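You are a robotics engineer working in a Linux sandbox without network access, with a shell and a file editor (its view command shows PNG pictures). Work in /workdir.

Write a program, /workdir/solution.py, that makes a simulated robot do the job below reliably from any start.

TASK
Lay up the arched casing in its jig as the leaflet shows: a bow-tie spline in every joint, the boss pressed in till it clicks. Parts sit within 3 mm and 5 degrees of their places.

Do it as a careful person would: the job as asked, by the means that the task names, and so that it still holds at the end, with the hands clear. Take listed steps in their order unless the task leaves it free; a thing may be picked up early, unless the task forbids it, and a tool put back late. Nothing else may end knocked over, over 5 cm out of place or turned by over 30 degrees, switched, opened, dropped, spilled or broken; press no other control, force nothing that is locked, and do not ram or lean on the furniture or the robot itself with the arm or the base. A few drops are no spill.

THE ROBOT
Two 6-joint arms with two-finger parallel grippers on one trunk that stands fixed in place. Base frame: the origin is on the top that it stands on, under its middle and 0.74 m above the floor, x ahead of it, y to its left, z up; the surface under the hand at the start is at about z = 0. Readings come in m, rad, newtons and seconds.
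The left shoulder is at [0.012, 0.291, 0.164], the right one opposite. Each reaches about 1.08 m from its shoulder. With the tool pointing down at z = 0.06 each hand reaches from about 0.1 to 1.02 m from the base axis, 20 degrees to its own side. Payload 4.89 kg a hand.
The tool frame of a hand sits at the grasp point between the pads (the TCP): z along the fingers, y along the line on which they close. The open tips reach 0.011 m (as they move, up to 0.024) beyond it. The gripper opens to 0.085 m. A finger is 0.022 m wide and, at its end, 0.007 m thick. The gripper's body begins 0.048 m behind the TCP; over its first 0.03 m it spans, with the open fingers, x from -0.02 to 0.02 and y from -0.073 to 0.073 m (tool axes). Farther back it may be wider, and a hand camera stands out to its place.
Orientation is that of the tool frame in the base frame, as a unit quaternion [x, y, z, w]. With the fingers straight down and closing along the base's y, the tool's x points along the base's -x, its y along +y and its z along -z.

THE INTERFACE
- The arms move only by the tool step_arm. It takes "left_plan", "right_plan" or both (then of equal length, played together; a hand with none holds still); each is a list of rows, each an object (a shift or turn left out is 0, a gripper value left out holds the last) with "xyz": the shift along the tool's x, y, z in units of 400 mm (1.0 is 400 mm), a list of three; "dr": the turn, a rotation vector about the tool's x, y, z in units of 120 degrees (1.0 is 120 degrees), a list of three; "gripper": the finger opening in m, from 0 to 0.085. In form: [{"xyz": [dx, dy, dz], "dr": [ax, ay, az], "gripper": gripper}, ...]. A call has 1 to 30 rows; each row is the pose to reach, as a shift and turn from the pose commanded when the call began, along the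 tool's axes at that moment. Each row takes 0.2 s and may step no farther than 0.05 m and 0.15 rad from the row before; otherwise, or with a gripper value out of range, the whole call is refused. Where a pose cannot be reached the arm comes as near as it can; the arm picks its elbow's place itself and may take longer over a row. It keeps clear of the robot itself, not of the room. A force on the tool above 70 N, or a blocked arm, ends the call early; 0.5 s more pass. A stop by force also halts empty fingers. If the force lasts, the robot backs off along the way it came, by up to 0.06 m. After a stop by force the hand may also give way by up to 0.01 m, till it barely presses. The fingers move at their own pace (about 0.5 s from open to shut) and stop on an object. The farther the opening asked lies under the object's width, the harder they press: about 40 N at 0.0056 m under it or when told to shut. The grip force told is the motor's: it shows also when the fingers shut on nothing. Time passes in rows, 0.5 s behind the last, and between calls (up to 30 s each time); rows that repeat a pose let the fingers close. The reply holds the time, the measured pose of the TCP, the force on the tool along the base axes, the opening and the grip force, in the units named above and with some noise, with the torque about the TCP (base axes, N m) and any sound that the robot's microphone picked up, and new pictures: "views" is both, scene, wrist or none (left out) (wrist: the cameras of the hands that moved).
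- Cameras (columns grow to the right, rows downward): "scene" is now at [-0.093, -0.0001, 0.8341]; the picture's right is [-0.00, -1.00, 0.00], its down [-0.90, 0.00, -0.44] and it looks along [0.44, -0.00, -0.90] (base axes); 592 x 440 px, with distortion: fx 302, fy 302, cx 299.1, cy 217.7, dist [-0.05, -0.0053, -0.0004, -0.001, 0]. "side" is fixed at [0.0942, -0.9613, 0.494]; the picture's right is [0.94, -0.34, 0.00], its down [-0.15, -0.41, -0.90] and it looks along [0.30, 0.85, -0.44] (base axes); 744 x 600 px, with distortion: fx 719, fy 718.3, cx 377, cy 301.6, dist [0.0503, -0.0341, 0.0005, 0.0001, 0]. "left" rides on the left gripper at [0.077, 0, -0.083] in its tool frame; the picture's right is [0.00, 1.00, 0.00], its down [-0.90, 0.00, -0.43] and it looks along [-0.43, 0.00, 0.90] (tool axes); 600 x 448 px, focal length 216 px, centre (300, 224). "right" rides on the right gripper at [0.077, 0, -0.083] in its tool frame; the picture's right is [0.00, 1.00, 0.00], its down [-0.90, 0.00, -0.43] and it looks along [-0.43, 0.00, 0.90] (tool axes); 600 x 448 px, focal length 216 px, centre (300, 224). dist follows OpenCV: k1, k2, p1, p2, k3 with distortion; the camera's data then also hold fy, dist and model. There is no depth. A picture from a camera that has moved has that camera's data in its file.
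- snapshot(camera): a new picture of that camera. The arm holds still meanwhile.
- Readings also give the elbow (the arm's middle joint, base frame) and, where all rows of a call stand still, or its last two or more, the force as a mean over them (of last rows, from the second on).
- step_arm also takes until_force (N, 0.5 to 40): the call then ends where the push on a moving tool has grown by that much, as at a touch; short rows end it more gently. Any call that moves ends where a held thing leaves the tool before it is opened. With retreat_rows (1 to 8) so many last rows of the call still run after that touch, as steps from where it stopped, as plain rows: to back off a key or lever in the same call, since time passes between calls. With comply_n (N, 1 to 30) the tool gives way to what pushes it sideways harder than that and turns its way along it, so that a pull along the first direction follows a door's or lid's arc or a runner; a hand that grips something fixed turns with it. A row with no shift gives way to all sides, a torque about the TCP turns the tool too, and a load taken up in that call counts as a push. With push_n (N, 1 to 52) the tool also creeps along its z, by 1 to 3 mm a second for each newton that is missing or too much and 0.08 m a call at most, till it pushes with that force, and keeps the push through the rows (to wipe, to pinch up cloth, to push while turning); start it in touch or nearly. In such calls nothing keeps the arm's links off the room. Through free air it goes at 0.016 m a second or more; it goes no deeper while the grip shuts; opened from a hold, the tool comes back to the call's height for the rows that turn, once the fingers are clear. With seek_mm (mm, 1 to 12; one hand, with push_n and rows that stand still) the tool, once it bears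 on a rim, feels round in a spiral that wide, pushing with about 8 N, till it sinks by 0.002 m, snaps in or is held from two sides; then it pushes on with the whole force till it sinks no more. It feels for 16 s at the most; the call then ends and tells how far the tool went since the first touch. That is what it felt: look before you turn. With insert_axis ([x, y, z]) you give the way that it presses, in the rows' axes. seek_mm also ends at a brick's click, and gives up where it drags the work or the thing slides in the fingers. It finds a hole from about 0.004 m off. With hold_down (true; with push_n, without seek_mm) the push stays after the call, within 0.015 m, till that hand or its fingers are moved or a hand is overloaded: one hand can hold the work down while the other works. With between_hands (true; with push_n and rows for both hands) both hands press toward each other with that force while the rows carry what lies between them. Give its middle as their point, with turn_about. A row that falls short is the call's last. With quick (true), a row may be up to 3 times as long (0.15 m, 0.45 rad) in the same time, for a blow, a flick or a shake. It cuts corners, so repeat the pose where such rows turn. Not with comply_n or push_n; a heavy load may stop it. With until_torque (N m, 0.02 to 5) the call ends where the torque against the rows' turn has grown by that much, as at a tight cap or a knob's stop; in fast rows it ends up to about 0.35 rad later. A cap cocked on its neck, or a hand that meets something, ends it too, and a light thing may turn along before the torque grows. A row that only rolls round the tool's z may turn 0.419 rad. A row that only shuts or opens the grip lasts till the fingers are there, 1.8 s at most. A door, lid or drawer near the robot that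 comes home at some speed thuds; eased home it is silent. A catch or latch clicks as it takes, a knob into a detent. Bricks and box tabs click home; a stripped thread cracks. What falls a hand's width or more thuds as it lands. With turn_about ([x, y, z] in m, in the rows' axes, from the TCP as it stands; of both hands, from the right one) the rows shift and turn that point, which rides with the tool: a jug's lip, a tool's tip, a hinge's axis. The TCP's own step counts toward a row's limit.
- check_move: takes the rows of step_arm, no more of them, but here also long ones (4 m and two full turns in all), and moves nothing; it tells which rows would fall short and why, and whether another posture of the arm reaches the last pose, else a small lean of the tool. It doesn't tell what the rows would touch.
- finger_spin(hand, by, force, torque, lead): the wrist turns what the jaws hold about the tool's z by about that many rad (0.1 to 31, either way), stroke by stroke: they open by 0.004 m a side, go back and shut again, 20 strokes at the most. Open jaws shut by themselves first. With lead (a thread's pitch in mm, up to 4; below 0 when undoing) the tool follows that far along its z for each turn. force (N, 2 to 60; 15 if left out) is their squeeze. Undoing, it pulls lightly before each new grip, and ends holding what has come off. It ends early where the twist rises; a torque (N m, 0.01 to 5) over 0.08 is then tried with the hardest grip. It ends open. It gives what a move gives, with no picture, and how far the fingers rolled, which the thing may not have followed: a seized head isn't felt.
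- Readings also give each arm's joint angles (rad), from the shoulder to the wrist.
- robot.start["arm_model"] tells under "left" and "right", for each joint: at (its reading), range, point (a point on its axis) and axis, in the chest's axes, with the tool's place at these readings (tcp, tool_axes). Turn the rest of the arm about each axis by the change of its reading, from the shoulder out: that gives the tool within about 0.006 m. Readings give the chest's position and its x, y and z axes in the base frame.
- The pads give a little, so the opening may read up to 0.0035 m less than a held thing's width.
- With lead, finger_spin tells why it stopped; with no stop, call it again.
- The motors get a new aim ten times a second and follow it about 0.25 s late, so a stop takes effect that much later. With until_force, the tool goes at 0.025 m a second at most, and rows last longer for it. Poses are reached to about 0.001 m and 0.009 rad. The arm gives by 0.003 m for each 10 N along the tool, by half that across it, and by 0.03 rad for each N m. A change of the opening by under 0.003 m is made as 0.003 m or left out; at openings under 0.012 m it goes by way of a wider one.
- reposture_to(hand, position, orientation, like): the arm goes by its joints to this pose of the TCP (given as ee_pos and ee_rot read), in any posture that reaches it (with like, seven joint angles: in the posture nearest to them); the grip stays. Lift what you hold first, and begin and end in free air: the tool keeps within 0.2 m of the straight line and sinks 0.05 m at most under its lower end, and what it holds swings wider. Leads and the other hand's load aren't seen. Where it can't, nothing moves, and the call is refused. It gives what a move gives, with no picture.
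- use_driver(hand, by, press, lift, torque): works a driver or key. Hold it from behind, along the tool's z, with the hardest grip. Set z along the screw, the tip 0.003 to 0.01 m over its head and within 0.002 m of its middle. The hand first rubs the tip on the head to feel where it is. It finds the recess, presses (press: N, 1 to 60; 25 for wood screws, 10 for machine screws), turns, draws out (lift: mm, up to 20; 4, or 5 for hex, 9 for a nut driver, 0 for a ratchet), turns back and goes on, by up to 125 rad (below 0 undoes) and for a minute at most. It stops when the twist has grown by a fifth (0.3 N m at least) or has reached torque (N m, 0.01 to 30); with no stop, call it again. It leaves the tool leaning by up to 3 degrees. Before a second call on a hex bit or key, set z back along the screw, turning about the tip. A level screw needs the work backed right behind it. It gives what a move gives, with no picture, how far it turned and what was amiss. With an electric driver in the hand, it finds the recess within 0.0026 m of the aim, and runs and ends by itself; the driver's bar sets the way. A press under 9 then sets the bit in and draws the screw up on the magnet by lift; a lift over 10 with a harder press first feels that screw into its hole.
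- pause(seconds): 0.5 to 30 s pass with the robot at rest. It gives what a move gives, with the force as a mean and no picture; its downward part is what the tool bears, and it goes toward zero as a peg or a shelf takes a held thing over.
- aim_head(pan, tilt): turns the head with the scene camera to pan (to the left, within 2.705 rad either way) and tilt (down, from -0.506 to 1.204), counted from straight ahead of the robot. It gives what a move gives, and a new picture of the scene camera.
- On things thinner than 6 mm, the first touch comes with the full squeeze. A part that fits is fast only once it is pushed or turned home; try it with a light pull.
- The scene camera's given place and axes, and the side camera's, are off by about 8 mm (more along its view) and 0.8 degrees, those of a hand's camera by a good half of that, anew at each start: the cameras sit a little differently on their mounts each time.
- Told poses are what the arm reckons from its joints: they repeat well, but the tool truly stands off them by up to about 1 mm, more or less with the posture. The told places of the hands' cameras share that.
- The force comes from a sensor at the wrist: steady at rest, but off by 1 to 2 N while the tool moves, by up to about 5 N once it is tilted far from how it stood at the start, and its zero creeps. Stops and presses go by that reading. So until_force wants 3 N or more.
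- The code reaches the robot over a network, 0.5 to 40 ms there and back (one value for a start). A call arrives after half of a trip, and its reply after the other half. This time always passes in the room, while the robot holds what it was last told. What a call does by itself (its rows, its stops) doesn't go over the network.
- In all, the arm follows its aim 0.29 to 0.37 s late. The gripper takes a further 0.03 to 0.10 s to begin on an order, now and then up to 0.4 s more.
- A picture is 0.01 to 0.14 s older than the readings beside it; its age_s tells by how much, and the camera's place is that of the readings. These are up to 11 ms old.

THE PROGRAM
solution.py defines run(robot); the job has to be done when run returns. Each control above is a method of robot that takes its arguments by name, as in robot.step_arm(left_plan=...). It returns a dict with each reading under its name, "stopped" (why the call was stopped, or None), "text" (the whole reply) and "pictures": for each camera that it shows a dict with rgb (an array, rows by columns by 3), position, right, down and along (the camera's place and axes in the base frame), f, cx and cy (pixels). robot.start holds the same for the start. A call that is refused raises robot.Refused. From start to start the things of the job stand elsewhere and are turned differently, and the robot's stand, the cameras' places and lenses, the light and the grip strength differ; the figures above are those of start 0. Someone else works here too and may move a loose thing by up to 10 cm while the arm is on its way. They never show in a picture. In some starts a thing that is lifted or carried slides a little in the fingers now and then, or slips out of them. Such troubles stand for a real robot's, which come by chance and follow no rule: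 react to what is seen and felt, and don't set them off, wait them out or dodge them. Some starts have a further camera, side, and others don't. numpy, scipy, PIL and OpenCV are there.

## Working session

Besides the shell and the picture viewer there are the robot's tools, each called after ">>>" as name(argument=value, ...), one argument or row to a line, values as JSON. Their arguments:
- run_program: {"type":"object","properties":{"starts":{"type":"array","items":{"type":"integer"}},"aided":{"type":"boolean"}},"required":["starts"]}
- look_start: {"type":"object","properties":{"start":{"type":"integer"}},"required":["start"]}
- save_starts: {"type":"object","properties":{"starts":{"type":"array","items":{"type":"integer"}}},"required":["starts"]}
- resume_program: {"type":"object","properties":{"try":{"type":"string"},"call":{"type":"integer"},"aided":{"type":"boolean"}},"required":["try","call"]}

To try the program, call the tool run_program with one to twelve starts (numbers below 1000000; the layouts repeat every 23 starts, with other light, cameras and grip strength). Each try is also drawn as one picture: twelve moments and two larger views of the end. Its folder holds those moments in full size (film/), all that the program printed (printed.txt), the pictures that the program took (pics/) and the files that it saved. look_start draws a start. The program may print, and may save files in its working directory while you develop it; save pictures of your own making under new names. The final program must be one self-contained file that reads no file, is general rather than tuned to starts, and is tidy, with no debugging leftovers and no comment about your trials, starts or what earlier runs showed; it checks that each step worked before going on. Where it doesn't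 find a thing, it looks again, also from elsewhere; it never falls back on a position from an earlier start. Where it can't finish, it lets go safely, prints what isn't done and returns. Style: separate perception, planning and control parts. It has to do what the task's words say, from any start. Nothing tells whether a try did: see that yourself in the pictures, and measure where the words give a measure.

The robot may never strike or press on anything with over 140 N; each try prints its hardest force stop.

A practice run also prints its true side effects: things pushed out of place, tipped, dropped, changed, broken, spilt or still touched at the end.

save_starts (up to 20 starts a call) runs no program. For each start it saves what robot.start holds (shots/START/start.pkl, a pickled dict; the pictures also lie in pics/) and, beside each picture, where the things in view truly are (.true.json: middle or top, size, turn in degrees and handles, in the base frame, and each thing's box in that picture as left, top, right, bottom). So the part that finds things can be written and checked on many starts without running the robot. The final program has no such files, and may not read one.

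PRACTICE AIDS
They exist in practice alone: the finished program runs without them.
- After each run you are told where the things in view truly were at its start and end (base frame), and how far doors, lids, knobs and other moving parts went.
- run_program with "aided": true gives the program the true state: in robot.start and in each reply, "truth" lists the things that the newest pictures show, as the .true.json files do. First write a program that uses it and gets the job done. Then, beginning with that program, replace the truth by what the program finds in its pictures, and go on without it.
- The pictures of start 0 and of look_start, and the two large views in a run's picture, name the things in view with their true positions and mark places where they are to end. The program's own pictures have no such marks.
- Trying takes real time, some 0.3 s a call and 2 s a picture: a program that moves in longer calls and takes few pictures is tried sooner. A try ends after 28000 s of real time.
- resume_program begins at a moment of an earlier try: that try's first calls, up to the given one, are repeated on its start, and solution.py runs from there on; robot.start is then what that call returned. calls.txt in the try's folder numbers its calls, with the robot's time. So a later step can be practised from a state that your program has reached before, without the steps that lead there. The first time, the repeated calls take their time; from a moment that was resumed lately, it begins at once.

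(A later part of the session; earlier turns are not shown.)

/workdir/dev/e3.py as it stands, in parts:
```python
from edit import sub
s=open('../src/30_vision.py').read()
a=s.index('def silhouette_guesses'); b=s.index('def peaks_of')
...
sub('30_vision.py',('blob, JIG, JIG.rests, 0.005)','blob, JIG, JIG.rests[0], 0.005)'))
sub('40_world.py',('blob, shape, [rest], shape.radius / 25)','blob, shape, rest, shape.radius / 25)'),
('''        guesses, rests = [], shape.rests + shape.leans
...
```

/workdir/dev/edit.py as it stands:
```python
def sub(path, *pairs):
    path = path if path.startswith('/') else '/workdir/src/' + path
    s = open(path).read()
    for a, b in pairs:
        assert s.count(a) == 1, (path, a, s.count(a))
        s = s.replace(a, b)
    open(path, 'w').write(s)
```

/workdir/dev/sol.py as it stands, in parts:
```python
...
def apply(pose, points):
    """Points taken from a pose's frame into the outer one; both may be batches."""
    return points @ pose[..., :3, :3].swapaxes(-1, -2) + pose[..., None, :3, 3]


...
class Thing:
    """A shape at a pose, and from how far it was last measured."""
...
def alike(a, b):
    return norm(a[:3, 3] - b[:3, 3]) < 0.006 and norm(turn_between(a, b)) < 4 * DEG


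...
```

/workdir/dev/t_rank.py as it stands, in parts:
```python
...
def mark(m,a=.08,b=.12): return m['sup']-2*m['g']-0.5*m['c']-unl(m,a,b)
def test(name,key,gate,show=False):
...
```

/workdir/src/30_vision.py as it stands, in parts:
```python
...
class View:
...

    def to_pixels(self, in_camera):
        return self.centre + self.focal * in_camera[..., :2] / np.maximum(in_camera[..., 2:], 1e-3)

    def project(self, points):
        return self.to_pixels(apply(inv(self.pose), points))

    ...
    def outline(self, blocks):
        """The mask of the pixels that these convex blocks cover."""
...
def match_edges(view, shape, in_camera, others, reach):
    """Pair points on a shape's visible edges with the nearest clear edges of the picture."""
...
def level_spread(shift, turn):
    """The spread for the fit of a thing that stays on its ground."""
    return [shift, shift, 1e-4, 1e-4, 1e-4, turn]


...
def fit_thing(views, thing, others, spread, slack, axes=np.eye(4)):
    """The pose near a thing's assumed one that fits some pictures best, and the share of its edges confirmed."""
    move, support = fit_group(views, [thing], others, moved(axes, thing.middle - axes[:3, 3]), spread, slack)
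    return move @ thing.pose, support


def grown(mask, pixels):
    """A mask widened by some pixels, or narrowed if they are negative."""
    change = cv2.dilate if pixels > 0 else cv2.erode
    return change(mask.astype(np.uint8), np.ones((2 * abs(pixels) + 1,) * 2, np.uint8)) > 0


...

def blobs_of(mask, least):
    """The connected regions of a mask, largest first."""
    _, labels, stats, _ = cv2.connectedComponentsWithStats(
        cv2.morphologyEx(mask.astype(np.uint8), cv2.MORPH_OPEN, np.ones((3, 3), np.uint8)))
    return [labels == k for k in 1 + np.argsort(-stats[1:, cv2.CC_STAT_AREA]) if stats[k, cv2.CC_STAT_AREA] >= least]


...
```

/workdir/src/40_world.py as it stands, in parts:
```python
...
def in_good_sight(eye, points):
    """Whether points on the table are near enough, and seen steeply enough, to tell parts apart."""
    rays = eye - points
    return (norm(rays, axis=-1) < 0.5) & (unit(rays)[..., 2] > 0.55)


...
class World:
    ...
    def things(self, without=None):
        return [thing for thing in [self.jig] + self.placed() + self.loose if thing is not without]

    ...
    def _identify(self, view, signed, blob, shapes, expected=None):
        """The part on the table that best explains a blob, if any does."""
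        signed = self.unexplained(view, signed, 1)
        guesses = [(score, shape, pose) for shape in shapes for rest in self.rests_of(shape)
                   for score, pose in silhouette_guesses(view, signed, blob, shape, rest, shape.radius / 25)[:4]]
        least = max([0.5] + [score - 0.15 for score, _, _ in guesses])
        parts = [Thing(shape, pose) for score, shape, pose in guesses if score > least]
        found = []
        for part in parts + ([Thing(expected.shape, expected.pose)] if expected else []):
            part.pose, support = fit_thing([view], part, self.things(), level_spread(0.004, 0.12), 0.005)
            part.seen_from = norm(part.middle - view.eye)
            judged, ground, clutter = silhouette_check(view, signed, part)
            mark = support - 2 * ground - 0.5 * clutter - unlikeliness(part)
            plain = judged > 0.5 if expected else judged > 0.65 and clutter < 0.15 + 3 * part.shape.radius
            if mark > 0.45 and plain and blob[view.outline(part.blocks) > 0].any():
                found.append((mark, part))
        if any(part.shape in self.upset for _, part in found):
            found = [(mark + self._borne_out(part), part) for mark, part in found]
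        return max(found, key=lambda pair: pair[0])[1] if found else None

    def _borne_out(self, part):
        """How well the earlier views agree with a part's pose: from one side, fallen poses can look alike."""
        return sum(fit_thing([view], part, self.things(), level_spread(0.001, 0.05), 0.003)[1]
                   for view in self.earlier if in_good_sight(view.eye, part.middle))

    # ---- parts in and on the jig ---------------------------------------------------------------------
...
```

```bash
cd /workdir/dev && cat > t_rank4.py <<'E'
from t_rank import *
j=2
for lam in (0.7,1):
  for a,b in ((0.08,0),(0.08,0.06),(0.08,0.12),(0.1,0.1)):
    for dbl in (0,1):
      test(f'l{lam} a{a} b{b} dbl{dbl}',lambda m:mark(m,a,b)+dbl*m['sup']+lam*m['r'][j]+sum(s for s,_ in m['e'])+lam*sum(r[j] for r in m['er']),lambda m:mark(m,a,b)>0.45)
E
python t_rank4.py
```

```text
l0.7 a0.08 b0 dbl0 {'ok': 837, 'none': 12, 'bad': 21, 'nocand': 9} | boss down:2+0/19 boss flat:1+0/41 boss side1:1+2/21 impost down:8+0/17 impost flat:2+0/79 impost side2:1+0/28 impost side3:2+0/11 segment flat:2+1/212 segment side3:0+1/24 segment side5:1+3/92 spline flat:0+1/233 spline side1:1+1/4
l0.7 a0.08 b0 dbl1 {'ok': 834, 'none': 12, 'bad': 24, 'nocand': 9} | boss down:1+0/19 boss flat:1+0/41 boss side1:1+2/21 impost down:8+0/17 impost flat:1+0/79 impost side2:1+0/28 impost side3:2+0/11 segment flat:3+1/212 segment side3:3+1/24 segment side5:1+3/92 spline flat:1+1/233 spline side1:1+1/4
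l0.7 a0.08 b0.06 dbl0 {'ok': 835, 'none': 13, 'bad': 23, 'nocand': 8} | boss down:2+0/19 boss flat:1+0/41 boss side1:1+2/21 impost down:9+0/17 impost flat:2+0/79 impost side2:1+0/28 impost side3:2+0/11 segment down:1+0/43 segment flat:2+0/212 segment side3:0+1/24 segment side5:1+3/92 spline flat:0+1/233 spline side1:1+1/4
l0.7 a0.08 b0.06 dbl1 {'ok': 834, 'none': 13, 'bad': 24, 'nocand': 8} | boss down:1+0/19 boss flat:1+0/41 boss side1:1+2/21 impost down:8+0/17 impost flat:1+0/79 impost side2:1+0/28 impost side3:2+0/11 segment flat:3+0/212 segment side3:3+1/24 segment side5:1+3/92 spline flat:1+1/233 spline side1:1+1/4
l0.7 a0.08 b0.12 dbl0 {'ok': 832, 'none': 17, 'bad': 22, 'nocand': 8} | boss down:2+0/19 boss flat:1+0/41 boss side1:1+2/21 impost down:9+0/17 impost flat:1+0/79 impost side2:1+0/28 impost side3:2+0/11 segment down:2+0/43 segment flat:1+0/212 segment side3:0+1/24 segment side5:1+3/92 spline flat:0+1/233 spline side1:1+1/4
l0.7 a0.08 b0.12 dbl1 {'ok': 832, 'none': 17, 'bad': 22, 'nocand': 8} | boss down:1+0/19 boss flat:1+0/41 boss side1:1+2/21 impost down:8+0/17 impost flat:1+0/79 impost side2:1+0/28 impost side3:2+0/11 segment flat:1+0/212 segment side3:3+1/24 segment side5:1+3/92 spline flat:1+1/233 spline side1:1+1/4
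l0.7 a0.1 b0.1 dbl0 {'ok': 828, 'none': 20, 'bad': 25, 'nocand': 6} | boss down:4+0/19 boss flat:1+0/41 boss side1:2+2/21 impost down:9+0/17 impost flat:1+0/79 impost side2:1+0/28 impost side3:2+0/11 segment down:2+0/43 segment flat:1+0/212 segment side3:0+1/24 segment side5:1+2/92 spline side1:1+1/4
l0.7 a0.1 b0.1 dbl1 {'ok': 831, 'none': 20, 'bad': 22, 'nocand': 6} | boss down:1+0/19 boss flat:1+0/41 boss side1:2+2/21 impost down:8+0/17 impost flat:1+0/79 impost side2:1+0/28 impost side3:2+0/11 segment flat:1+0/212 segment side3:3+1/24 segment side5:1+2/92 spline side1:1+1/4
l1 a0.08 b0 dbl0 {'ok': 837, 'none': 12, 'bad': 21, 'nocand': 9} | boss down:2+0/19 boss flat:1+0/41 boss side1:0+2/21 impost down:8+0/17 impost flat:2+0/79 impost side2:1+0/28 impost side3:2+0/11 segment down:1+0/43 segment flat:2+1/212 segment side3:0+1/24 segment side5:1+3/92 spline flat:0+1/233 spline side1:1+1/4
l1 a0.08 b0 dbl1 {'ok': 837, 'none': 12, 'bad': 21, 'nocand': 9} | boss down:1+0/19 boss flat:1+0/41 boss side1:1+2/21 impost down:8+0/17 impost flat:2+0/79 impost side2:1+0/28 impost side3:2+0/11 segment flat:3+1/212 segment side3:0+1/24 segment side5:1+3/92 spline flat:0+1/233 spline side1:1+1/4
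l1 a0.08 b0.06 dbl0 {'ok': 837, 'none': 13, 'bad': 21, 'nocand': 8} | boss down:2+0/19 boss flat:1+0/41 boss side1:0+2/21 impost down:9+0/17 impost flat:2+0/79 impost side2:1+0/28 impost side3:2+0/11 segment down:1+0/43 segment flat:1+0/212 segment side3:0+1/24 segment side5:1+3/92 spline flat:0+1/233 spline side1:1+1/4
l1 a0.08 b0.06 dbl1 {'ok': 839, 'none': 13, 'bad': 19, 'nocand': 8} | boss down:1+0/19 boss flat:1+0/41 boss side1:1+2/21 impost down:8+0/17 impost flat:1+0/79 impost side2:1+0/28 impost side3:2+0/11 segment flat:2+0/212 segment side3:0+1/24 segment side5:1+3/92 spline flat:0+1/233 spline side1:1+1/4
l1 a0.08 b0.12 dbl0 {'ok': 831, 'none': 17, 'bad': 23, 'nocand': 8} | boss down:2+0/19 boss flat:1+0/41 boss side1:0+2/21 impost down:9+0/17 impost flat:2+0/79 impost side2:1+0/28 impost side3:2+0/11 segment down:3+0/43 segment flat:1+0/212 segment side3:0+1/24 segment side5:1+3/92 spline flat:0+1/233 spline side1:1+1/4
l1 a0.08 b0.12 dbl1 {'ok': 836, 'none': 17, 'bad': 18, 'nocand': 8} | boss down:1+0/19 boss flat:1+0/41 boss side1:1+2/21 impost down:8+0/17 impost flat:1+0/79 impost side2:1+0/28 impost side3:2+0/11 segment flat:1+0/212 segment side3:0+1/24 segment side5:1+3/92 spline flat:0+1/233 spline side1:1+1/4
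l1 a0.1 b0.1 dbl0 {'ok': 830, 'none': 20, 'bad': 23, 'nocand': 6} | boss down:2+0/19 boss flat:1+0/41 boss side1:0+2/21 impost down:9+0/17 impost flat:2+0/79 impost side2:1+0/28 impost side3:2+0/11 segment down:3+0/43 segment flat:1+0/212 segment side3:0+1/24 segment side5:1+2/92 spline side1:1+1/4
l1 a0.1 b0.1 dbl1 {'ok': 835, 'none': 20, 'bad': 18, 'nocand': 6} | boss down:1+0/19 boss flat:1+0/41 boss side1:1+2/21 impost down:8+0/17 impost flat:1+0/79 impost side2:1+0/28 impost side3:2+0/11 segment flat:1+0/212 segment side3:0+1/24 segment side5:1+2/92 spline side1:1+1/4
```

```bash
cd /workdir/dev && python - <<'E'
from edit import sub
sub('30_vision.py',
('''    def to_pixels(self, in_camera):
''','''    @functools.cached_property
    def edginess(self):
        """Per pixel, from 0 to 1: how clearly an edge runs through it."""
        return np.clip((norm(np.gradient(self.colour, axis=(0, 1)), axis=(0, 3)) - 0.08) / 0.12, 0, 1)

    def to_pixels(self, in_camera):
'''),
('''def blobs_of(mask, least):
''','''def edges_explained(view, thing, others):
    """Of the picture's edges within a thing's silhouette, the share that lies on the thing's own edges."""
    points = match_edges(view, thing.shape, inv(view.pose) @ thing.pose, others, 2).points
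    columns, rows = np.round(view.project(apply(thing.pose, points))).astype(int).T
    blank = np.ones(view.covered.shape, np.uint8)
    blank[rows, columns] = 0
    edges = view.edginess * (grown(view.outline(thing.blocks), 2) & ~view.covered)
    return edges[cv2.distanceTransform(blank, cv2.DIST_L2, 3) < 2.5].sum() / (edges.sum() + 1e-6)


def blobs_of(mask, least):
'''))
sub('40_world.py',
('''            found = [(mark + self._borne_out(part), part) for mark, part in found]
''','''            found = [(mark + sum(self._borne_out(each, part) for each in self.earlier + [view]), part)
                     for mark, part in found]
'''),
('''    def _borne_out(self, part):
        """How well the earlier views agree with a part's pose: from one side, fallen poses can look alike."""
        return sum(fit_thing([view], part, self.things(), level_spread(0.001, 0.05), 0.003)[1]
                   for view in self.earlier if in_good_sight(view.eye, part.middle))
''','''    def _borne_out(self, view, part):
        """How well a view agrees with a part's pose; in one view alone, fallen poses can look alike."""
        if not in_good_sight(view.eye, part.middle):
            return 0.0
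        pose, support = fit_thing([view], part, self.things(), level_spread(0.001, 0.05), 0.003)
        return support + edges_explained(view, Thing(part.shape, pose), self.things())
'''))
E
cd .. && ./build.sh && cat dev/t_odd.py && cat dev/lk.py
```

```text
"""Read stored looks afresh (odd parts taken off the map) and compare with the truth."""
from lk import *
import collections
NAME={'curved casing segment':SEGMENT,'tapered keystone':KEYSTONE,'reeded impost block':IMPOST,'bow-tie spline':SPLINE,'round walnut boss':BOSS}
def true_up(t,goals):
    """The part's z axis, from the truth and the last goal near it."""
    if t['tilt']<20 or t['tilt']>160: return UP*np.cos(np.radians(t['tilt']))
    near=[g for n,g in goals if n==NAME[t['name']].name and norm(Thing(NAME[t['name']],g).middle-t['centre'])<0.035 and abs(np.degrees(tilt_of(g))-90)<5]
    if NAME[t['name']] is not SEGMENT: return near[-1][:3,2] if near and NAME[t['name']] in (IMPOST,KEYSTONE) else None
    for g in near[::-1]:
        d=np.radians(t['yaw'])-np.arctan2(g[1,0],g[0,0])
        if np.cos(d)>0.8: return (flat(yaw=d)@g)[:3,2]
    return None
def run_all(runs,show=None,verbose=False):
  tally=collections.Counter()
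  for run in runs:
    earlier=[]; L=looks(run); done=set()
    for k in L:
        w,v,h,t=get(run,k); w.earlier=list(earlier); earlier=earlier[-2:]+[v]
        ts=[x for x in t if x['name'] in NAME and x['centre'][2]<0.06 and footprint_distance(w.jig,np.array([x['centre']]))[0]>0.02 and in_good_sight(v.eye,np.array(x['centre'])) and not v.sample(v.covered,v.project(np.array([x['centre']])),True)[0]]
        odd=[x for x in ts if x['tilt']>20 and NAME[x['name']] in (SEGMENT,KEYSTONE,IMPOST)]
        if not odd: continue
        w.upset|={SEGMENT,KEYSTONE,IMPOST}; w.loose=[p for p in w.loose if p.shape in (SPLINE,BOSS)]
        w.read_close_view(v,h)
        for x in ts:
            S=NAME[x['name']]
            if S in (SPLINE,BOSS): continue
            kind=f"{S.name} {'flat' if x['tilt']<20 else 'down' if x['tilt']>160 else 'side%d'%round(x['centre'][2]*100)}"
            ps=[p for p in w.loose if norm((p.middle-x['centre'])[:2])<0.03]; up=true_up(x,L[k].get('goals',[]))
            if not ps: res='missed'
            elif ps[0].shape is not S or abs(np.degrees(tilt_of(ps[0].pose))-x['tilt'])>20 or norm(ps[0].middle-x['centre'])>0.008: res='WRONG'
            elif up is None: res='ok?'
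            else: res='ok' if ps[0].pose[:3,2]@up>0.8 else 'SIDE'
            tally[kind,res]+=1
            if verbose and res in verbose: print(run,k,kind,res,round(norm(v.eye-x['centre']),2),[(p.shape.name,round(np.degrees(tilt_of(p.pose)))) for p in ps],flush=True)
            if show is not None and res in verbose and x['tilt']>20:
                c=np.clip(v.project(np.array([x['centre']]))[0].astype(int),100,v.size-100); im=rgb(v)[c[1]-100:c[1]+100,c[0]-100:c[0]+100].copy()
                for p in ps: draw(im,v,p,o=c-100)
                cv2.putText(im,f"{run}#{k} {res}",(2,12),0,0.4,(255,255,255)); show.append(im)
  for kind in sorted({k for k,_ in tally}): print(kind,{r:n for (k,r),n in tally.items() if k==kind})
if __name__=='__main__':
    show=[]; run_all(sys.argv[3:],show,sys.argv[2].split(','))
    if show: sheet(show[:30],6,sys.argv[1])
import sys; sys.path.insert(0,'/workdir/dev')
from rec import *
from sol import *
SH={s.name:s for s in PART_SHAPES}
def world(st):
    w=World(st['table'],Thing(JIG,st['jig']),Thing(LEAFLET,st['leaflet']))
    for s,p in zip(w.slots,st['slots']): s.part=None if p is None else Thing(s.shape,p.copy())
    w.loose=[Thing(SH[n],p.copy(),d) for n,p,d in st['loose']]; w.upset={SH[n] for n in st['upset']}; w.blue={k:list(v) for k,v in st['blue'].items()}; w.bare=st['bare'].copy()
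    return w
_C={}
def looks(run): return {l['k']:l for l in pickle.load(open(f'/workdir/dev/data/looks_{run}.pkl','rb'))}
def get(run,k):
    if run not in _C: _C.clear(); _C[run]=(load(run),looks(run))
    log,L=_C[run]; l=L[k]; j=k-1
    while log[j][0]!='step_arm': j-=1
    class R: start=log[j][2]
    s=Scout(Driver(R)); s.mounts[l['hand']]=l['mount']; rep=unpack(log[k][2])
    return world(l['state']),s.view(l['hand'],rep['pictures'][l['hand']]),l['hand'],rep.get('truth',[])
def rgb(view): return np.clip(view.light**(1/2.2)-10,0,255).astype(np.uint8).copy()
def draw(img,view,thing,col=(0,255,0),z=1,o=(0,0)):
    cv2.polylines(img,np.round((view.project(apply(thing.pose,thing.shape.edges))+0.5-o)*z*16).astype(np.int32),False,col,1,cv2.LINE_AA,4)
def sheet(ims,n,name='a'):
    ims=list(ims)
    while len(ims)%n: ims.append(ims[0]*0)
    cv2.imwrite(f'/workdir/view/{name}.png',np.vstack([np.hstack(ims[i:i+n]) for i in range(0,len(ims),n)])[...,::-1])
```

```bash
cd /workdir && cat src/50_plan.py src/60_control.py
```

```text
# ======================================================================================================
# Planning: free space, paths, viewpoints, and ways to pick a part up and put it down
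# ======================================================================================================

PARKED = np.array([-2.85, 0.36, 0.32, 0.0, np.pi / 2, 0.0])
ROBOT_MARGIN = 0.04
STANDOFF = 0.06
RELEASE = 0.003
FASTEST = 0.049
LONGEST_DRAG = 0.13
TILTS = np.array([0, 10, -10, 20, -20, 30, -30, 38, -38, 45, -45, 52, -52, 60, -60]) * DEG
OWN_PAIRS = np.array([(a, b) for a in range(4, 12) for b in range(3)] + [(8, 3), (9, 3)]).T
MAST_LINK, MAST_RADIUS = np.array([[-0.08, 0, 0.1], [-0.13, 0, 0.85]]), 0.04


def segment_distance(a, b):
    """Least distances between line segments, given as arrays that end in (2 ends, 3 coordinates)."""
    u, v, w = a[..., 1, :] - a[..., 0, :], b[..., 1, :] - b[..., 0, :], a[..., 0, :] - b[..., 0, :]
    uu, uv, vv, uw, vw = ((p * q).sum(-1) for p, q in ((u, u), (u, v), (v, v), (u, w), (v, w)))
    s = np.clip((uv * vw - vv * uw) / np.maximum(uu * vv - uv ** 2, 1e-12), 0, 1)
    t = np.clip((uv * s + vw) / np.maximum(vv, 1e-12), 0, 1)
    s = np.clip((uv * t - uw) / np.maximum(uu, 1e-12), 0, 1)
    return norm(w + s[..., None] * u - t[..., None] * v, axis=-1)


def surface_points(corners, spacing):
    """Points spread over the faces of an eight-cornered block."""
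    ticks = [np.linspace(0, 1, int(side / spacing) + 2) for side in np.ptp(corners, 0)]
    shares = np.array(list(itertools.product(*ticks)))
    shares = shares[((shares == 0) | (shares == 1)).any(1)]
    return np.abs(shares[:, None] - box((1, 1, 1), (0, 0, 0))).prod(2) @ corners


@functools.lru_cache(maxsize=None)
def gripper_points(gap, spacing):
    """Points on the gripper: close-set on the fingers, sparser and with a margin on the rest."""
    blocks = gripper_blocks(gap)
    return np.vstack([surface_points(corners, spacing) for corners in blocks[:2]]
                     + [surface_points(box(corners.min(0) - 0.003, corners.max(0) + 0.003), 3 * spacing)
                        for corners in blocks[2:]])


class HeightMap:
    """How high things stand over each cell of the table and its surroundings."""
    CORNER, EXTENT = np.array([-0.6, -1.1]), np.array([1.7, 2.2])

    def __init__(self, cell, heights=None):
        self.cell = cell
        self.heights = np.zeros((self.EXTENT / cell).astype(int)[::-1], np.float32) if heights is None else heights

    def add(self, corners, margin=0.0):
        """Enter a convex block, grown by a margin."""
        outline = (corners[:, None, :2] + arc(margin, 0, 2 * np.pi, 8)).reshape(-1, 2)
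        cells = (outline - self.CORNER) / self.cell
        left, top = np.maximum(cells.min(0).astype(int) - 1, 0)
        right, bottom = np.maximum(cells.max(0).astype(int) + 2, 0)
        region = self.heights[top:bottom, left:right]
        if region.size:
            patch = np.zeros_like(region)
            fill(patch, cells - (left, top), float(corners[:, 2].max() + margin))
            np.maximum(region, patch, out=region)

    def widened(self, margin, least):
        """A coarser map that keeps a margin from everything, and a least height."""
        factor = round(0.005 / self.cell)
        heights = cv2.dilate(self.heights, np.ones((factor, factor), np.uint8))[::factor, ::factor]
        disc = cv2.getStructuringElement(cv2.MORPH_ELLIPSE, (2 * round(margin / 0.005) + 1,) * 2)
        return HeightMap(0.005, np.maximum(cv2.dilate(heights, disc) + 0.7 * margin, least))

    def clears(self, points):
        """For each batch of points, whether all of them are above the map."""
        cells = np.nan_to_num((points[..., :2] - self.CORNER) / self.cell + 0.5).astype(int)
        cells = np.clip(cells, 0, np.array(self.heights.shape[::-1]) - 1)
        return (points[..., 2] > self.heights[cells[..., 1], cells[..., 0]] + 0.001).all(-1)


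def sampled(hand, stops):
    """Postures through the stops, two to a row of the controller; None if some are out of reach."""
    postures = [stops[0][None]]
    for a, b in zip(stops, stops[1:]):
        arm = Arm(hand, np.linspace(a, b, 13))
        if not arm.reachable[1:].all():
            return None
        steps = inv(arm.tools[:-1]) @ arm.tools[1:]
        turns = np.arccos(np.clip((np.trace(steps, axis1=1, axis2=2) - 2) / 2, -1, 1))
        rows = np.ceil(12 * max(norm(steps[:, :3, 3], axis=1).max() / 0.045, turns.max() / 0.135,
                                np.abs(np.diff(arm.joints, axis=0)).max() / 0.2, 1e-3))
        postures.append(np.linspace(a, b, 2 * int(rows) + 1)[1:])
    return np.vstack(postures)


class Space:
    """Where one arm may go while the other is parked.

    target: a part that the fingers may come close to; away: a part to leave out because it is carried.
    Its maps: tight for the fingers at work, wide for the hand on its way, for_links for the arm.
    """

    def __init__(self, world, hand, target=None, away=None):
        self.hand = hand
        self.other = Arm(HANDS[hand == "right"], PARKED)
        self.tight = HeightMap(0.001)
        self.tight.heights += 0.12
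        open_ground = world.table + 0.08 * unit(world.table - world.table.mean(0))
        fill(self.tight.heights, (open_ground - HeightMap.CORNER) / 0.001, 0.0)
        self.tight.add(box((world.table[:, 0].max() + 0.05, -1.1, 0), (1.1, 1.1, 0.6)))
        for thing in world.things(away):
            margin = 0.003 if thing in world.loose and thing is not target else 0.001 * (thing is world.jig)
            for corners in thing.blocks:
                self.tight.add(corners, margin)
        for corners in world.strays:
            self.tight.add(corners)
        for corners in MAST_FOOT + [block(arm_foot(h)[:2] + arc(0.076, 0, 2 * np.pi, 16), 0, 0.06) for h in HANDS]:
            self.tight.add(corners, 0.005)
        depth, height = LEAFLET.corners[1, 1:]
        for low, high in itertools.pairwise(np.linspace(0, 1, 21) ** 2):
            step = box((LEAFLET.low[0], low * depth, 0), (*LEAFLET.high[:2], high * height))
            self.tight.add(apply(world.leaflet.pose, step), 0.003 + 0.01 * low)
        self.wide, self.for_links = self.tight.widened(0.02, 0.036), self.tight.widened(0.065, 0.05)

    def robot_room(self, arm):
        """By how much each posture keeps more than the controller's margin from the robot itself."""
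        a, b = OWN_PAIRS
        own = segment_distance(arm.links[:, a], arm.links[:, b]) - Arm.RADII[a] - Arm.RADII[b]
        fixed, radii = np.vstack([self.other.links[0, :4], MAST_LINK[None]]), np.r_[Arm.RADII[:4], MAST_RADIUS]
        foreign = segment_distance(arm.links[:, 2:, None], fixed) - Arm.RADII[2:, None] - radii
        return np.minimum(own.min(1), foreign.min((1, 2))) - ROBOT_MARGIN

    def room(self, postures, gap, roomy=False, load=None):
        """The room to the robot itself at each posture; -1 if out of reach or too near something else."""
        arm = Arm(self.hand, postures, gap)
        room = np.where(arm.reachable, self.robot_room(arm), -1)
        links = arm.links[:, 2:7, :1] + np.linspace(0.25, 1, 6)[:, None] * np.diff(arm.links[:, 2:7], axis=2)
        room[~self.for_links.clears(links.reshape(len(room), -1, 3) - 0.035 * UP)] = -1
        points = gripper_points(round(gap, 4), 0.012 if roomy else 0.004)
        points = points if load is None else np.vstack([points, load])
        left = np.flatnonzero(room > -0.02)
        room[left[~(self.wide if roomy else self.tight).clears(apply(arm.tools[left], points))]] = -1
        return room

    def room_along(self, tools, gap):
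        """The least room on the straight ways out from some tool poses."""
        room, ways = np.ones(len(tools)), way_out(tools)
        for share in (0, 1, 0.15, 0.35, 0.65):
            left = np.flatnonzero(room > -0.02)
            if len(left):
                postures = posture_for(self.hand, moved(tools[left], share * STANDOFF * ways[left]))
                room[left] = np.minimum(room[left], self.room(postures, gap))
        return room

    def path(self, start, end, gap, load=None):
        """Tool poses that lead from one posture to another, by the simplest free way; None if there is none."""
        ends = Arm(self.hand, [start, end], gap)
        allowed = min(0.0, self.robot_room(ends).min() - 0.003)
        marker = 0.1 * ALONG_X[None]
        for stops in self._detours(start, end):
            postures = sampled(self.hand, [start, *stops, end])
            if postures is None:
                continue
            tools = Arm(self.hand, postures).tools
            # Close to either end the hand may be among the things; in between it keeps well away from them.
            near = (norm(apply(tools, marker) - apply(ends.tools, marker)[:, 0], axis=2) < 0.07).any(1)
            if near.all() or (self.room(postures[~near], gap, True, load) > 0.004).all():
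                if (self.room(postures[near][1:], gap, False, load) > allowed).all():
                    return list(tools[2::2])
        return None

    @staticmethod
    def _detours(start, end):
        """Lists of postures to pass between two others: none, then over the top, then scattered ones."""
        def lifted(posture, height, reach=None):
            return np.r_[posture[0], reach or posture[1], max(posture[2], height), posture[3:]]

        yield []
        for height in (0.11, 0.15, 0.22, 0.3, 0.4):
            over_start, over_end = lifted(start, height), lifted(end, height)
            yield [over_start, over_end]
            for reach in (0.36, 0.5):
                drawn_in = [lifted(start, height, reach), lifted(end, height, reach)]
                yield drawn_in
                yield [over_start, *drawn_in, over_end]
        random = np.random.default_rng(0)
        for spread in np.linspace(0.3, 1.2, 120):
            scale = spread * np.array([0.3, 0.1, 0.1, 0.4, 0.4, 0.3])
            yield [posture + scale * (random.normal(size=6) + [0, 0, 1.2, 0, 0, 0]) for posture in (start, end)]


def aimed(target, yaw, tilt, distance):
    """The tool pose whose camera sees a point from a distance, above the fingers in its picture."""
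    tool = flat(yaw=yaw) @ rigid(turn=(0, np.pi + tilt, 0))
    sight = tool[:3, :3] @ [-np.sin(0.2), 0, np.cos(0.2)]
    return moved(tool, target - distance * sight - tool[:3, :3] @ CAMERA_IN_TOOL[:3, 3])


def viewpoints(space, targets, distances, tilts):
    """The free postures, and their tool poses, from which the hand's camera sees one of the targets."""
    tools = np.array([aimed(target, yaw, tilt, distance) for target in targets for distance in distances
                      for tilt in tilts for yaw in np.arange(12) * np.pi / 6])
    postures = posture_for(space.hand, tools)
    free = space.room(postures, WIDEST, True) > 0.01
    return postures[free], tools[free]


def calibration_postures(space, jig):
    """Postures that show the jig from two distances, with the hand turned as many ways as it can be."""
    chosen = []
    targets = apply(jig.pose, np.array([[x, 0.06, JIG_TOP] for x in (-0.08, 0, 0.08)]))
    for k, roll in enumerate((-2.6, -1.3, 0.0, 1.3, 2.6)):
        postures, tools = viewpoints(space, targets, [(0.19, 0.29)[k % 2]], [0, -0.3])
        if len(postures):
            off_centre = norm(apply(tools, CAMERA_IN_TOOL[None, :3, 3])[:, 0, :2] - jig.middle[:2], axis=1)
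            chosen.append(postures[np.argmin(np.abs(postures[:, 5] - roll) + 5 * off_centre)])
    return chosen


def search_views(space, world):
    """Postures for the next look for missing parts, best first, each with its worth and the spots it shows."""
    weights = world.doubt / world.doubt.sum()
    random = np.random.default_rng(len(world.loose))
    targets = world.spots[random.choice(len(weights), 14, p=weights)]
    samples = world.spots[random.choice(len(weights), 250, p=weights)]
    postures, tools = viewpoints(space, targets, [0.3], [0, 0.5, -0.5])

    def shown(posture, tool, spots):
        camera = tool @ CAMERA_IN_TOOL
        right, down, along = apply(inv(camera), spots).T
        rays = np.stack([spots, np.broadcast_to(camera[:3, 3], spots.shape)], 1)
        links = np.vstack([Arm(space.hand, posture).links[0, :3], space.other.links[0, :3]])
        framed = (np.abs(right) < 1.15 * along) & (np.abs(down + 0.35 * along) < 0.45 * along)
        return framed & in_good_sight(camera[:3, 3], spots) & (segment_distance(rays[:, None], links) > 0.1).all(1)

    worth = np.array([shown(posture, tool, samples).mean() for posture, tool in zip(postures, tools)])
    return [(worth[k], postures[k], shown(postures[k], tools[k], world.spots)) for k in np.argsort(-worth)[:5]]


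def way_out(tools):
    """The direction in which the tool leaves a part: between straight up and back along itself, along its pads."""
    closing = tools[..., :3, 1]
    return unit(UP - closing[..., 2:] * closing - tools[..., :3, 2])


def squeeze_cost(room):
    """How awkward it is that the arm has so little room to the robot itself."""
    return 400 * np.maximum(0.0, 0.008 - room)


def holds(part, end, floor, most_lean):
    """The ways to take a part so that the fingertips clear the ground now, and a floor once it has an end pose.

    Yields each grip with the tool's poses in the part's frame and their leans from the vertical.
    """
    lowest = part.corners[:, 2].min()
    for grip, clearance in itertools.product(part.shape.grips, (0.009, 0.003) if part.propped else (0.003,)):
        closing = grip.closing
        slopes = np.abs([pose[2, :3] @ closing for pose in (part.pose, end)])
        if slopes.max() > 0.65:
            continue
        grounds = [lowest + clearance, floor] + slopes * (grip.width / 2 + 0.007)
        down = unit(closing * (part.pose[2, :3] @ closing) - part.pose[2, :3])
        tools, leans = [], []
        for y, tilt in itertools.product((closing, -closing), TILTS):
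            z = np.cos(tilt) * down + np.sin(tilt) * np.cross(y, down)
            x = np.cross(y, z)
            sink = [-pose[2, :3] @ z for pose in (part.pose, end)]
            if min(sink) < np.cos(most_lean):
                continue
            depth = min((pose[2] @ np.r_[grip.centre, 1] - PAD_HALF_WIDTH * abs(pose[2, :3] @ x) - height) / rate
                        for pose, height, rate in zip((part.pose, end), grounds, sink))
            if depth > -0.0045:
                tools.append(np.vstack([np.c_[x, y, z, grip.centre + (min(depth, 0.01) - tip_reach(grip.width)) * z],
                                        [0, 0, 0, 1]]))
                leans.append(np.arccos(min(*sink, 1)))
        if tools:
            yield grip, np.array(tools), np.array(leans)


def presses(space, point, leans):
    """The tool poses, with their costs and cheapest first, that put the shut fingertips on a point from above."""
    yaws, leans = np.array(list(itertools.product(np.arange(12) * np.pi / 6, leans))).T
    tools = np.array([flat(*point, yaw) @ rigid(turn=(0, np.pi + lean, 0))
                      @ flat(PAD_HALF_WIDTH * np.sign(lean), 0, -tip_reach(0)) for yaw, lean in zip(yaws, leans)])
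    room = space.room_along(moved(tools, 0.003 * UP), 0)
    costs = 6 * np.abs(leans) + squeeze_cost(room)
    return [(costs[k], tools[k]) for k in np.argsort(costs) if room[k] > 0]


def free_spots(world, part):
    """Bare places on the table with room round them for a part and the fingers, with their costs, handiest first."""
    spots = world.spots[world.bare]
    to_things = [footprint_distance(thing, spots) for thing in world.things(part) + [world.leaflet]]
    to_strays = [norm(spots - corners.mean(0) * [1, 1, 0], axis=1) - 0.03 for corners in world.strays]
    to_mast = norm(spots, axis=1) - 0.14
    to_edge = [cv2.pointPolygonTest(world.table, tuple(spot[:2]), True) for spot in spots]
    room = np.min([*to_things, *to_strays, to_mast, to_edge], 0) - part.shape.radius
    reach = np.min([norm(spots - arm_foot(hand), axis=1) for hand in HANDS], 0)
    way = norm(spots - part.middle * [1, 1, 0], axis=1)
    cost = 8 * way + 60 * np.maximum(0, 0.05 - room) + 20 * np.maximum(0, 0.33 - reach)
    usable = np.flatnonzero((room >= 0.015) & (reach >= 0.19) & (way >= 0.03))
    order = usable[np.argsort(cost[usable])]
    return spots[order], cost[order]


def spread_out(spots, costs, spacing, most):
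    """The first few spots, with their costs, that keep a spacing from each other."""
    chosen = []
    while len(spots) and len(chosen) < most:
        chosen.append((spots[0], costs[0]))
        apart = norm(spots - spots[0], axis=1) > spacing
        spots, costs = spots[apart], costs[apart]
    return chosen


# A way to move a part: the tool's pose in the part's frame, where the part goes, and the fingers' openings
# on it and before that. The kind is "seat" (into its slot), "shift" (to a free spot) or "drag" (fingers shut).
Carry = namedtuple("Carry", "cost kind hand hold goal width opening")


class Moves:
    """The ways in which one hand can move one part, each list cheapest first."""

    def __init__(self, world, hand, part):
        self.world, self.hand, self.part = world, hand, part
        self.without = Space(world, hand, away=part)
        self.beside = self.without if part.propped else Space(world, hand, target=part)

    def to_slot(self, slot):
        """The ways straight into a slot: with the fingertips low on the part, or higher where that is too tight."""
        if not self.part.upright:
            return []
        place = self.world.place_of(slot)
        goal = moved(place, slot.shape.proud * UP)
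        goals = [(goal @ flat(yaw=turn), 0) for turn in slot.shape.turns]
        low, high = (place[2, 3] + slot.shape.sunk + above for above in (0.0025, 0.0055))
        return (self._ending_at(self._picks("seat", goal, low, 40 * DEG), goals)
                or [carry._replace(cost=carry.cost + 8)
                    for carry in self._ending_at(self._picks("seat", goal, high, 40 * DEG), goals)])

    def to_table(self, held=None):
        """The ways to a free spot, where the part ends no more tilted than it is; held: the carry under way, if any."""
        part, found = self.part, []
        heading = np.arctan2(part.pose[1, 0], part.pose[0, 0])
        spots = spread_out(*free_spots(self.world, part), 0.05, 14)
        for rest in part.shape.rests + part.shape.topples:
            if spots and tilt_of(rest) < tilt_of(part.pose) + 40 * DEG:
                goals = [(flat(*spot, heading + turn) @ rest, cost + 0.3 * abs(turn) + 15 * tilt_of(rest))
                         for spot, cost in spots for turn in np.arange(-5, 7) * np.pi / 6]
                found += self._ending_at([held] if held else self._picks("shift", rest, 0.003, 62 * DEG)[:8], goals)
        return sorted(found, key=lambda carry: carry.cost)

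    def by_dragging(self):
        """The ways to slide the part to a free spot, for when the fingers cannot get round it."""
        part = self.part
        if part.propped or not part.upright:
            return []
        spots, costs = free_spots(self.world, part)
        shifts = spots - part.middle * [1, 1, 0]
        shares = np.linspace(0.1, 1, 10)[:, None]
        swept = part.corners + 0.002 * UP + shares[..., None] * shifts[:, None, None]
        free = (norm(shifts, axis=1) < LONGEST_DRAG) & self.without.tight.clears(swept).all(1)
        found = []
        for cost, tool in presses(self.beside, part.crown, np.arange(-4, 5) * 0.2)[:12]:
            hold = inv(part.pose) @ moved(tool, 0.003 * UP)
            for shift, spot_cost in spread_out(shifts[free], costs[free], 0.03, 6):
                tools = moved(np.tile(tool, (11, 1, 1)), np.vstack([[0], shares]) * shift - 0.001 * UP)
                if min(self.without.room(posture_for(self.hand, tools), 0).min(),
                       self.without.room_along(tools[-1:], 0)[0]) > 0:
                    found.append(Carry(cost + spot_cost + 2, "drag", self.hand, hold, moved(part.pose, shift), 0, 0))
        return sorted(found, key=lambda carry: carry.cost)

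    def has_room(self, carry):
        """Whether the fingers can come in round the part, and then shut on it, without touching anything else."""
        return self._pick_room((self.part.pose @ carry.hold)[None], carry.width, carry.opening)[0] > -0.002

    def _pick_room(self, tools, width, opening):
        room = self.beside.room_along(tools, opening)
        if (room > -0.002).any():
            room = np.minimum(room, self.without.room(posture_for(self.hand, tools), width))
        return room

    def _picks(self, kind, end, floor, most_lean):
        """The holds that the arm can reach, as carries without a goal yet."""
        found = []
        for grip, tools, leans in holds(self.part, end, floor, most_lean):
            for spare, penalty in ((0.013, 0), (0.006, 1)):
                opening = min(grip.width + spare, WIDEST)
                room = self._pick_room(self.part.pose @ tools, grip.width, opening)
                costs = grip.cost + penalty + 6 * leans + squeeze_cost(room)
                found += [Carry(costs[k], kind, self.hand, tools[k], None, grip.width, opening)
                          for k in np.flatnonzero(room > 0)]
                tools, leans = tools[room <= 0], leans[room <= 0]
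        return sorted(found, key=lambda carry: carry.cost)

    def _ending_at(self, picks, goals):
        """The carries that take these holds to these goals, which come with their costs."""
        found = []
        for carry in picks:
            tools = np.array([goal for goal, _ in goals]) @ carry.hold
            room = self.without.room_along(tools, carry.width + RELEASE)
            stretch = np.maximum(0, norm(tools[:, :3, 3] - arm_foot(self.hand), axis=1) - 0.7)
            costs = carry.cost + squeeze_cost(room) + 10 * stretch
            found += [carry._replace(cost=costs[k] + goals[k][1], goal=goals[k][0]) for k in np.flatnonzero(room > 0)]
        return sorted(found, key=lambda carry: carry.cost)


def alike(a, b):
    return norm(a[:3, 3] - b[:3, 3]) < 0.006 and norm(turn_between(a, b)) < 4 * DEG


def settled_hold(before, planned):
    """The hold after the fingers have shut: they centre and square the part, but do not move it along the pads."""
    slip = inv(planned) @ before
    return planned @ rigid(slip[:3, 3] * [1, 0, 1], turn_between(np.eye(4), slip) * [0, 1, 0])


# ======================================================================================================
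# Control: turning poses into the robot's rows
# ======================================================================================================

class Driver:
    """Moves the hands through given tool poses, and keeps what they were last told and what was heard."""
    SHIFT_UNIT, TURN_UNIT, ROWS_PER_CALL = 0.4, 120 * DEG, 20

    def __init__(self, robot):
        self.robot, self.reading, self.sounds = robot, robot.start, []
        self.told = {hand: self.tool(hand) for hand in HANDS}

    def tool(self, hand):
        return rigid(self.reading[f"{hand}_ee_pos"], Rotation.from_quat(self.reading[f"{hand}_ee_rot"]).as_rotvec())

    def posture(self, hand):
        return posture_for(hand, self.tool(hand))

    def gap(self, hand):
        return float(np.clip(self.reading[f"{hand}_finger_gap"], 0, WIDEST))

    def holding(self, hand):
        return self.gap(hand) > 0.006 and self.reading[f"{hand}_gripper_force"] > 5

    def picture(self, camera):
        return self.robot.snapshot(camera=camera)["pictures"][camera]

    def aim_head(self, pan, tilt):
        return self.robot.aim_head(pan=pan, tilt=tilt)["pictures"]["scene"]

    def can_reach(self, hand, tools):
        return "fall short" not in self.robot.check_move(**self._plan(hand, tools))["text"]

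    def _plan(self, hand, tools, gap=None):
        """The argument of a call that leads a hand through some tool poses."""
        rows = [{"xyz": (np.round((inv(self.told[hand]) @ tool)[:3, 3], 4) / self.SHIFT_UNIT).tolist(),
                 "dr": (turn_between(self.told[hand], tool) / self.TURN_UNIT).tolist()} for tool in tools]
        return {f"{hand}_plan": rows if gap is None else [dict(row, gripper=float(gap)) for row in rows]}

    def _steps(self, hand, goals, step):
        """Poses that lead straight from goal to goal, no more than a step apart."""
        tools = [self.told[hand]]
        for goal in goals:
            start = tools[-1]
            rows = int(max(norm(goal[:3, 3] - start[:3, 3]) / step, norm(turn_between(start, goal)) / 0.148)) + 1
            tools += [blend(start, goal, (k + 1) / rows) for k in range(rows)]
        return tools[1:]

    def move(self, hand, goals, step=0.02, gap=None, **options):
        """Go straight from pose to pose, at most a step per row; True if the last was reached without a stop."""
        tools = self._steps(hand, goals, step)
        for first in range(0, len(tools), self.ROWS_PER_CALL):
            rows = tools[first:first + self.ROWS_PER_CALL]
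            self.reading = self.robot.step_arm(**self._plan(hand, rows, gap), **options)
            self.sounds += re.findall(r"snap|click|pop", "".join(re.findall(r"heard:.*", self.reading["text"])))
            tool = self.tool(hand)
            arrived = norm(tool[:3, 3] - rows[-1][:3, 3]) < 0.004 and norm(turn_between(tool, rows[-1])) < 0.04
            if self.reading["stopped"] or not arrived:
                self.told[hand] = tool
                return False
            self.told[hand] = blend(rows[-1], tool, 0.25)
        return True

    def align(self, hand, goal):
        """Go to a nearby pose, and correct what the arm misses it by."""
        self.move(hand, [goal])
        for _ in range(2):
            miss = goal[:3, 3] - self.tool(hand)[:3, 3]
            if norm(miss[:2]) < 0.0006 or norm(miss) > 0.004:
                break
            self.move(hand, [moved(self.told[hand], 0.6 * miss)])

    def fingers(self, hand, gap):
        """Open or shut the fingers, again if a stop halts them; returns the opening that they come to."""
        if not self.move(hand, [self.told[hand]], gap=gap):
            self.move(hand, [self.told[hand]], gap=gap)
        return self.gap(hand)

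    def press(self, hand, force, rows=4, slide=None, **options):
        """Push straight down with a force for some rows, and then keep the push through a slide, if one is given."""
        tool = self.told[hand]
        goals = [tool] * rows + ([] if slide is None else [moved(tool, slide)])
        self.move(hand, goals, 0.01, push_n=force, insert_axis=(-tool[2, :3]).tolist(), **options)
        self.told[hand] = self.tool(hand)
```

```bash
cd /workdir/dev && (time timeout 560 python t_odd.py a WRONG,SIDE 17:0 17:5 18:2 > /tmp/o1.txt 2>&1 &) ; time timeout 560 python t_odd.py b WRONG,SIDE 17:3 17:8 18:4 18:6 > /tmp/o2.txt 2>&1; sleep 5; cat /tmp/o1.txt /tmp/o2.txt
```

```text
18:2 157 segment side3 SIDE 0.19 [('segment', 90)]
impost down {'ok': 5}
impost flat {'ok': 4}
impost side2 {'ok': 7, 'missed': 2}
impost side3 {'ok': 6}
keystone flat {'ok': 10}
keystone side4 {'ok': 2, 'missed': 1}
segment down {'ok': 23, 'missed': 5}
segment flat {'ok': 52, 'missed': 3}
segment side3 {'missed': 4, 'ok': 18, 'SIDE': 1}
segment side5 {'ok': 48, 'missed': 16}
17:3 413 segment side5 SIDE 0.26 [('segment', 90)]
17:8 105 segment flat WRONG 0.23 [('segment', 0)]
17:8 225 keystone side4 SIDE 0.17 [('keystone', 90)]
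17:8 317 segment side5 SIDE 0.25 [('segment', 90)]
17:8 602 segment side5 SIDE 0.18 [('segment', 90)]
18:6 57 impost side2 SIDE 0.21 [('impost', 90)]
impost down {'ok': 10}
impost flat {'ok': 19, 'missed': 3}
impost side2 {'ok': 18, 'SIDE': 1}
impost side3 {'ok': 5}
keystone flat {'ok': 8, 'missed': 1}
keystone side4 {'ok': 3, 'missed': 5, 'SIDE': 1}
segment down {'ok': 16, 'missed': 4}
segment flat {'ok': 26, 'missed': 11, 'WRONG': 1}
segment side3 {'ok': 5}
segment side5 {'ok': 47, 'missed': 12, 'SIDE': 3}
real	3m49.068s
user	3m46.539s
sys	0m0.239s

real	3m49.432s
user	3m48.296s
sys	0m0.200s
```

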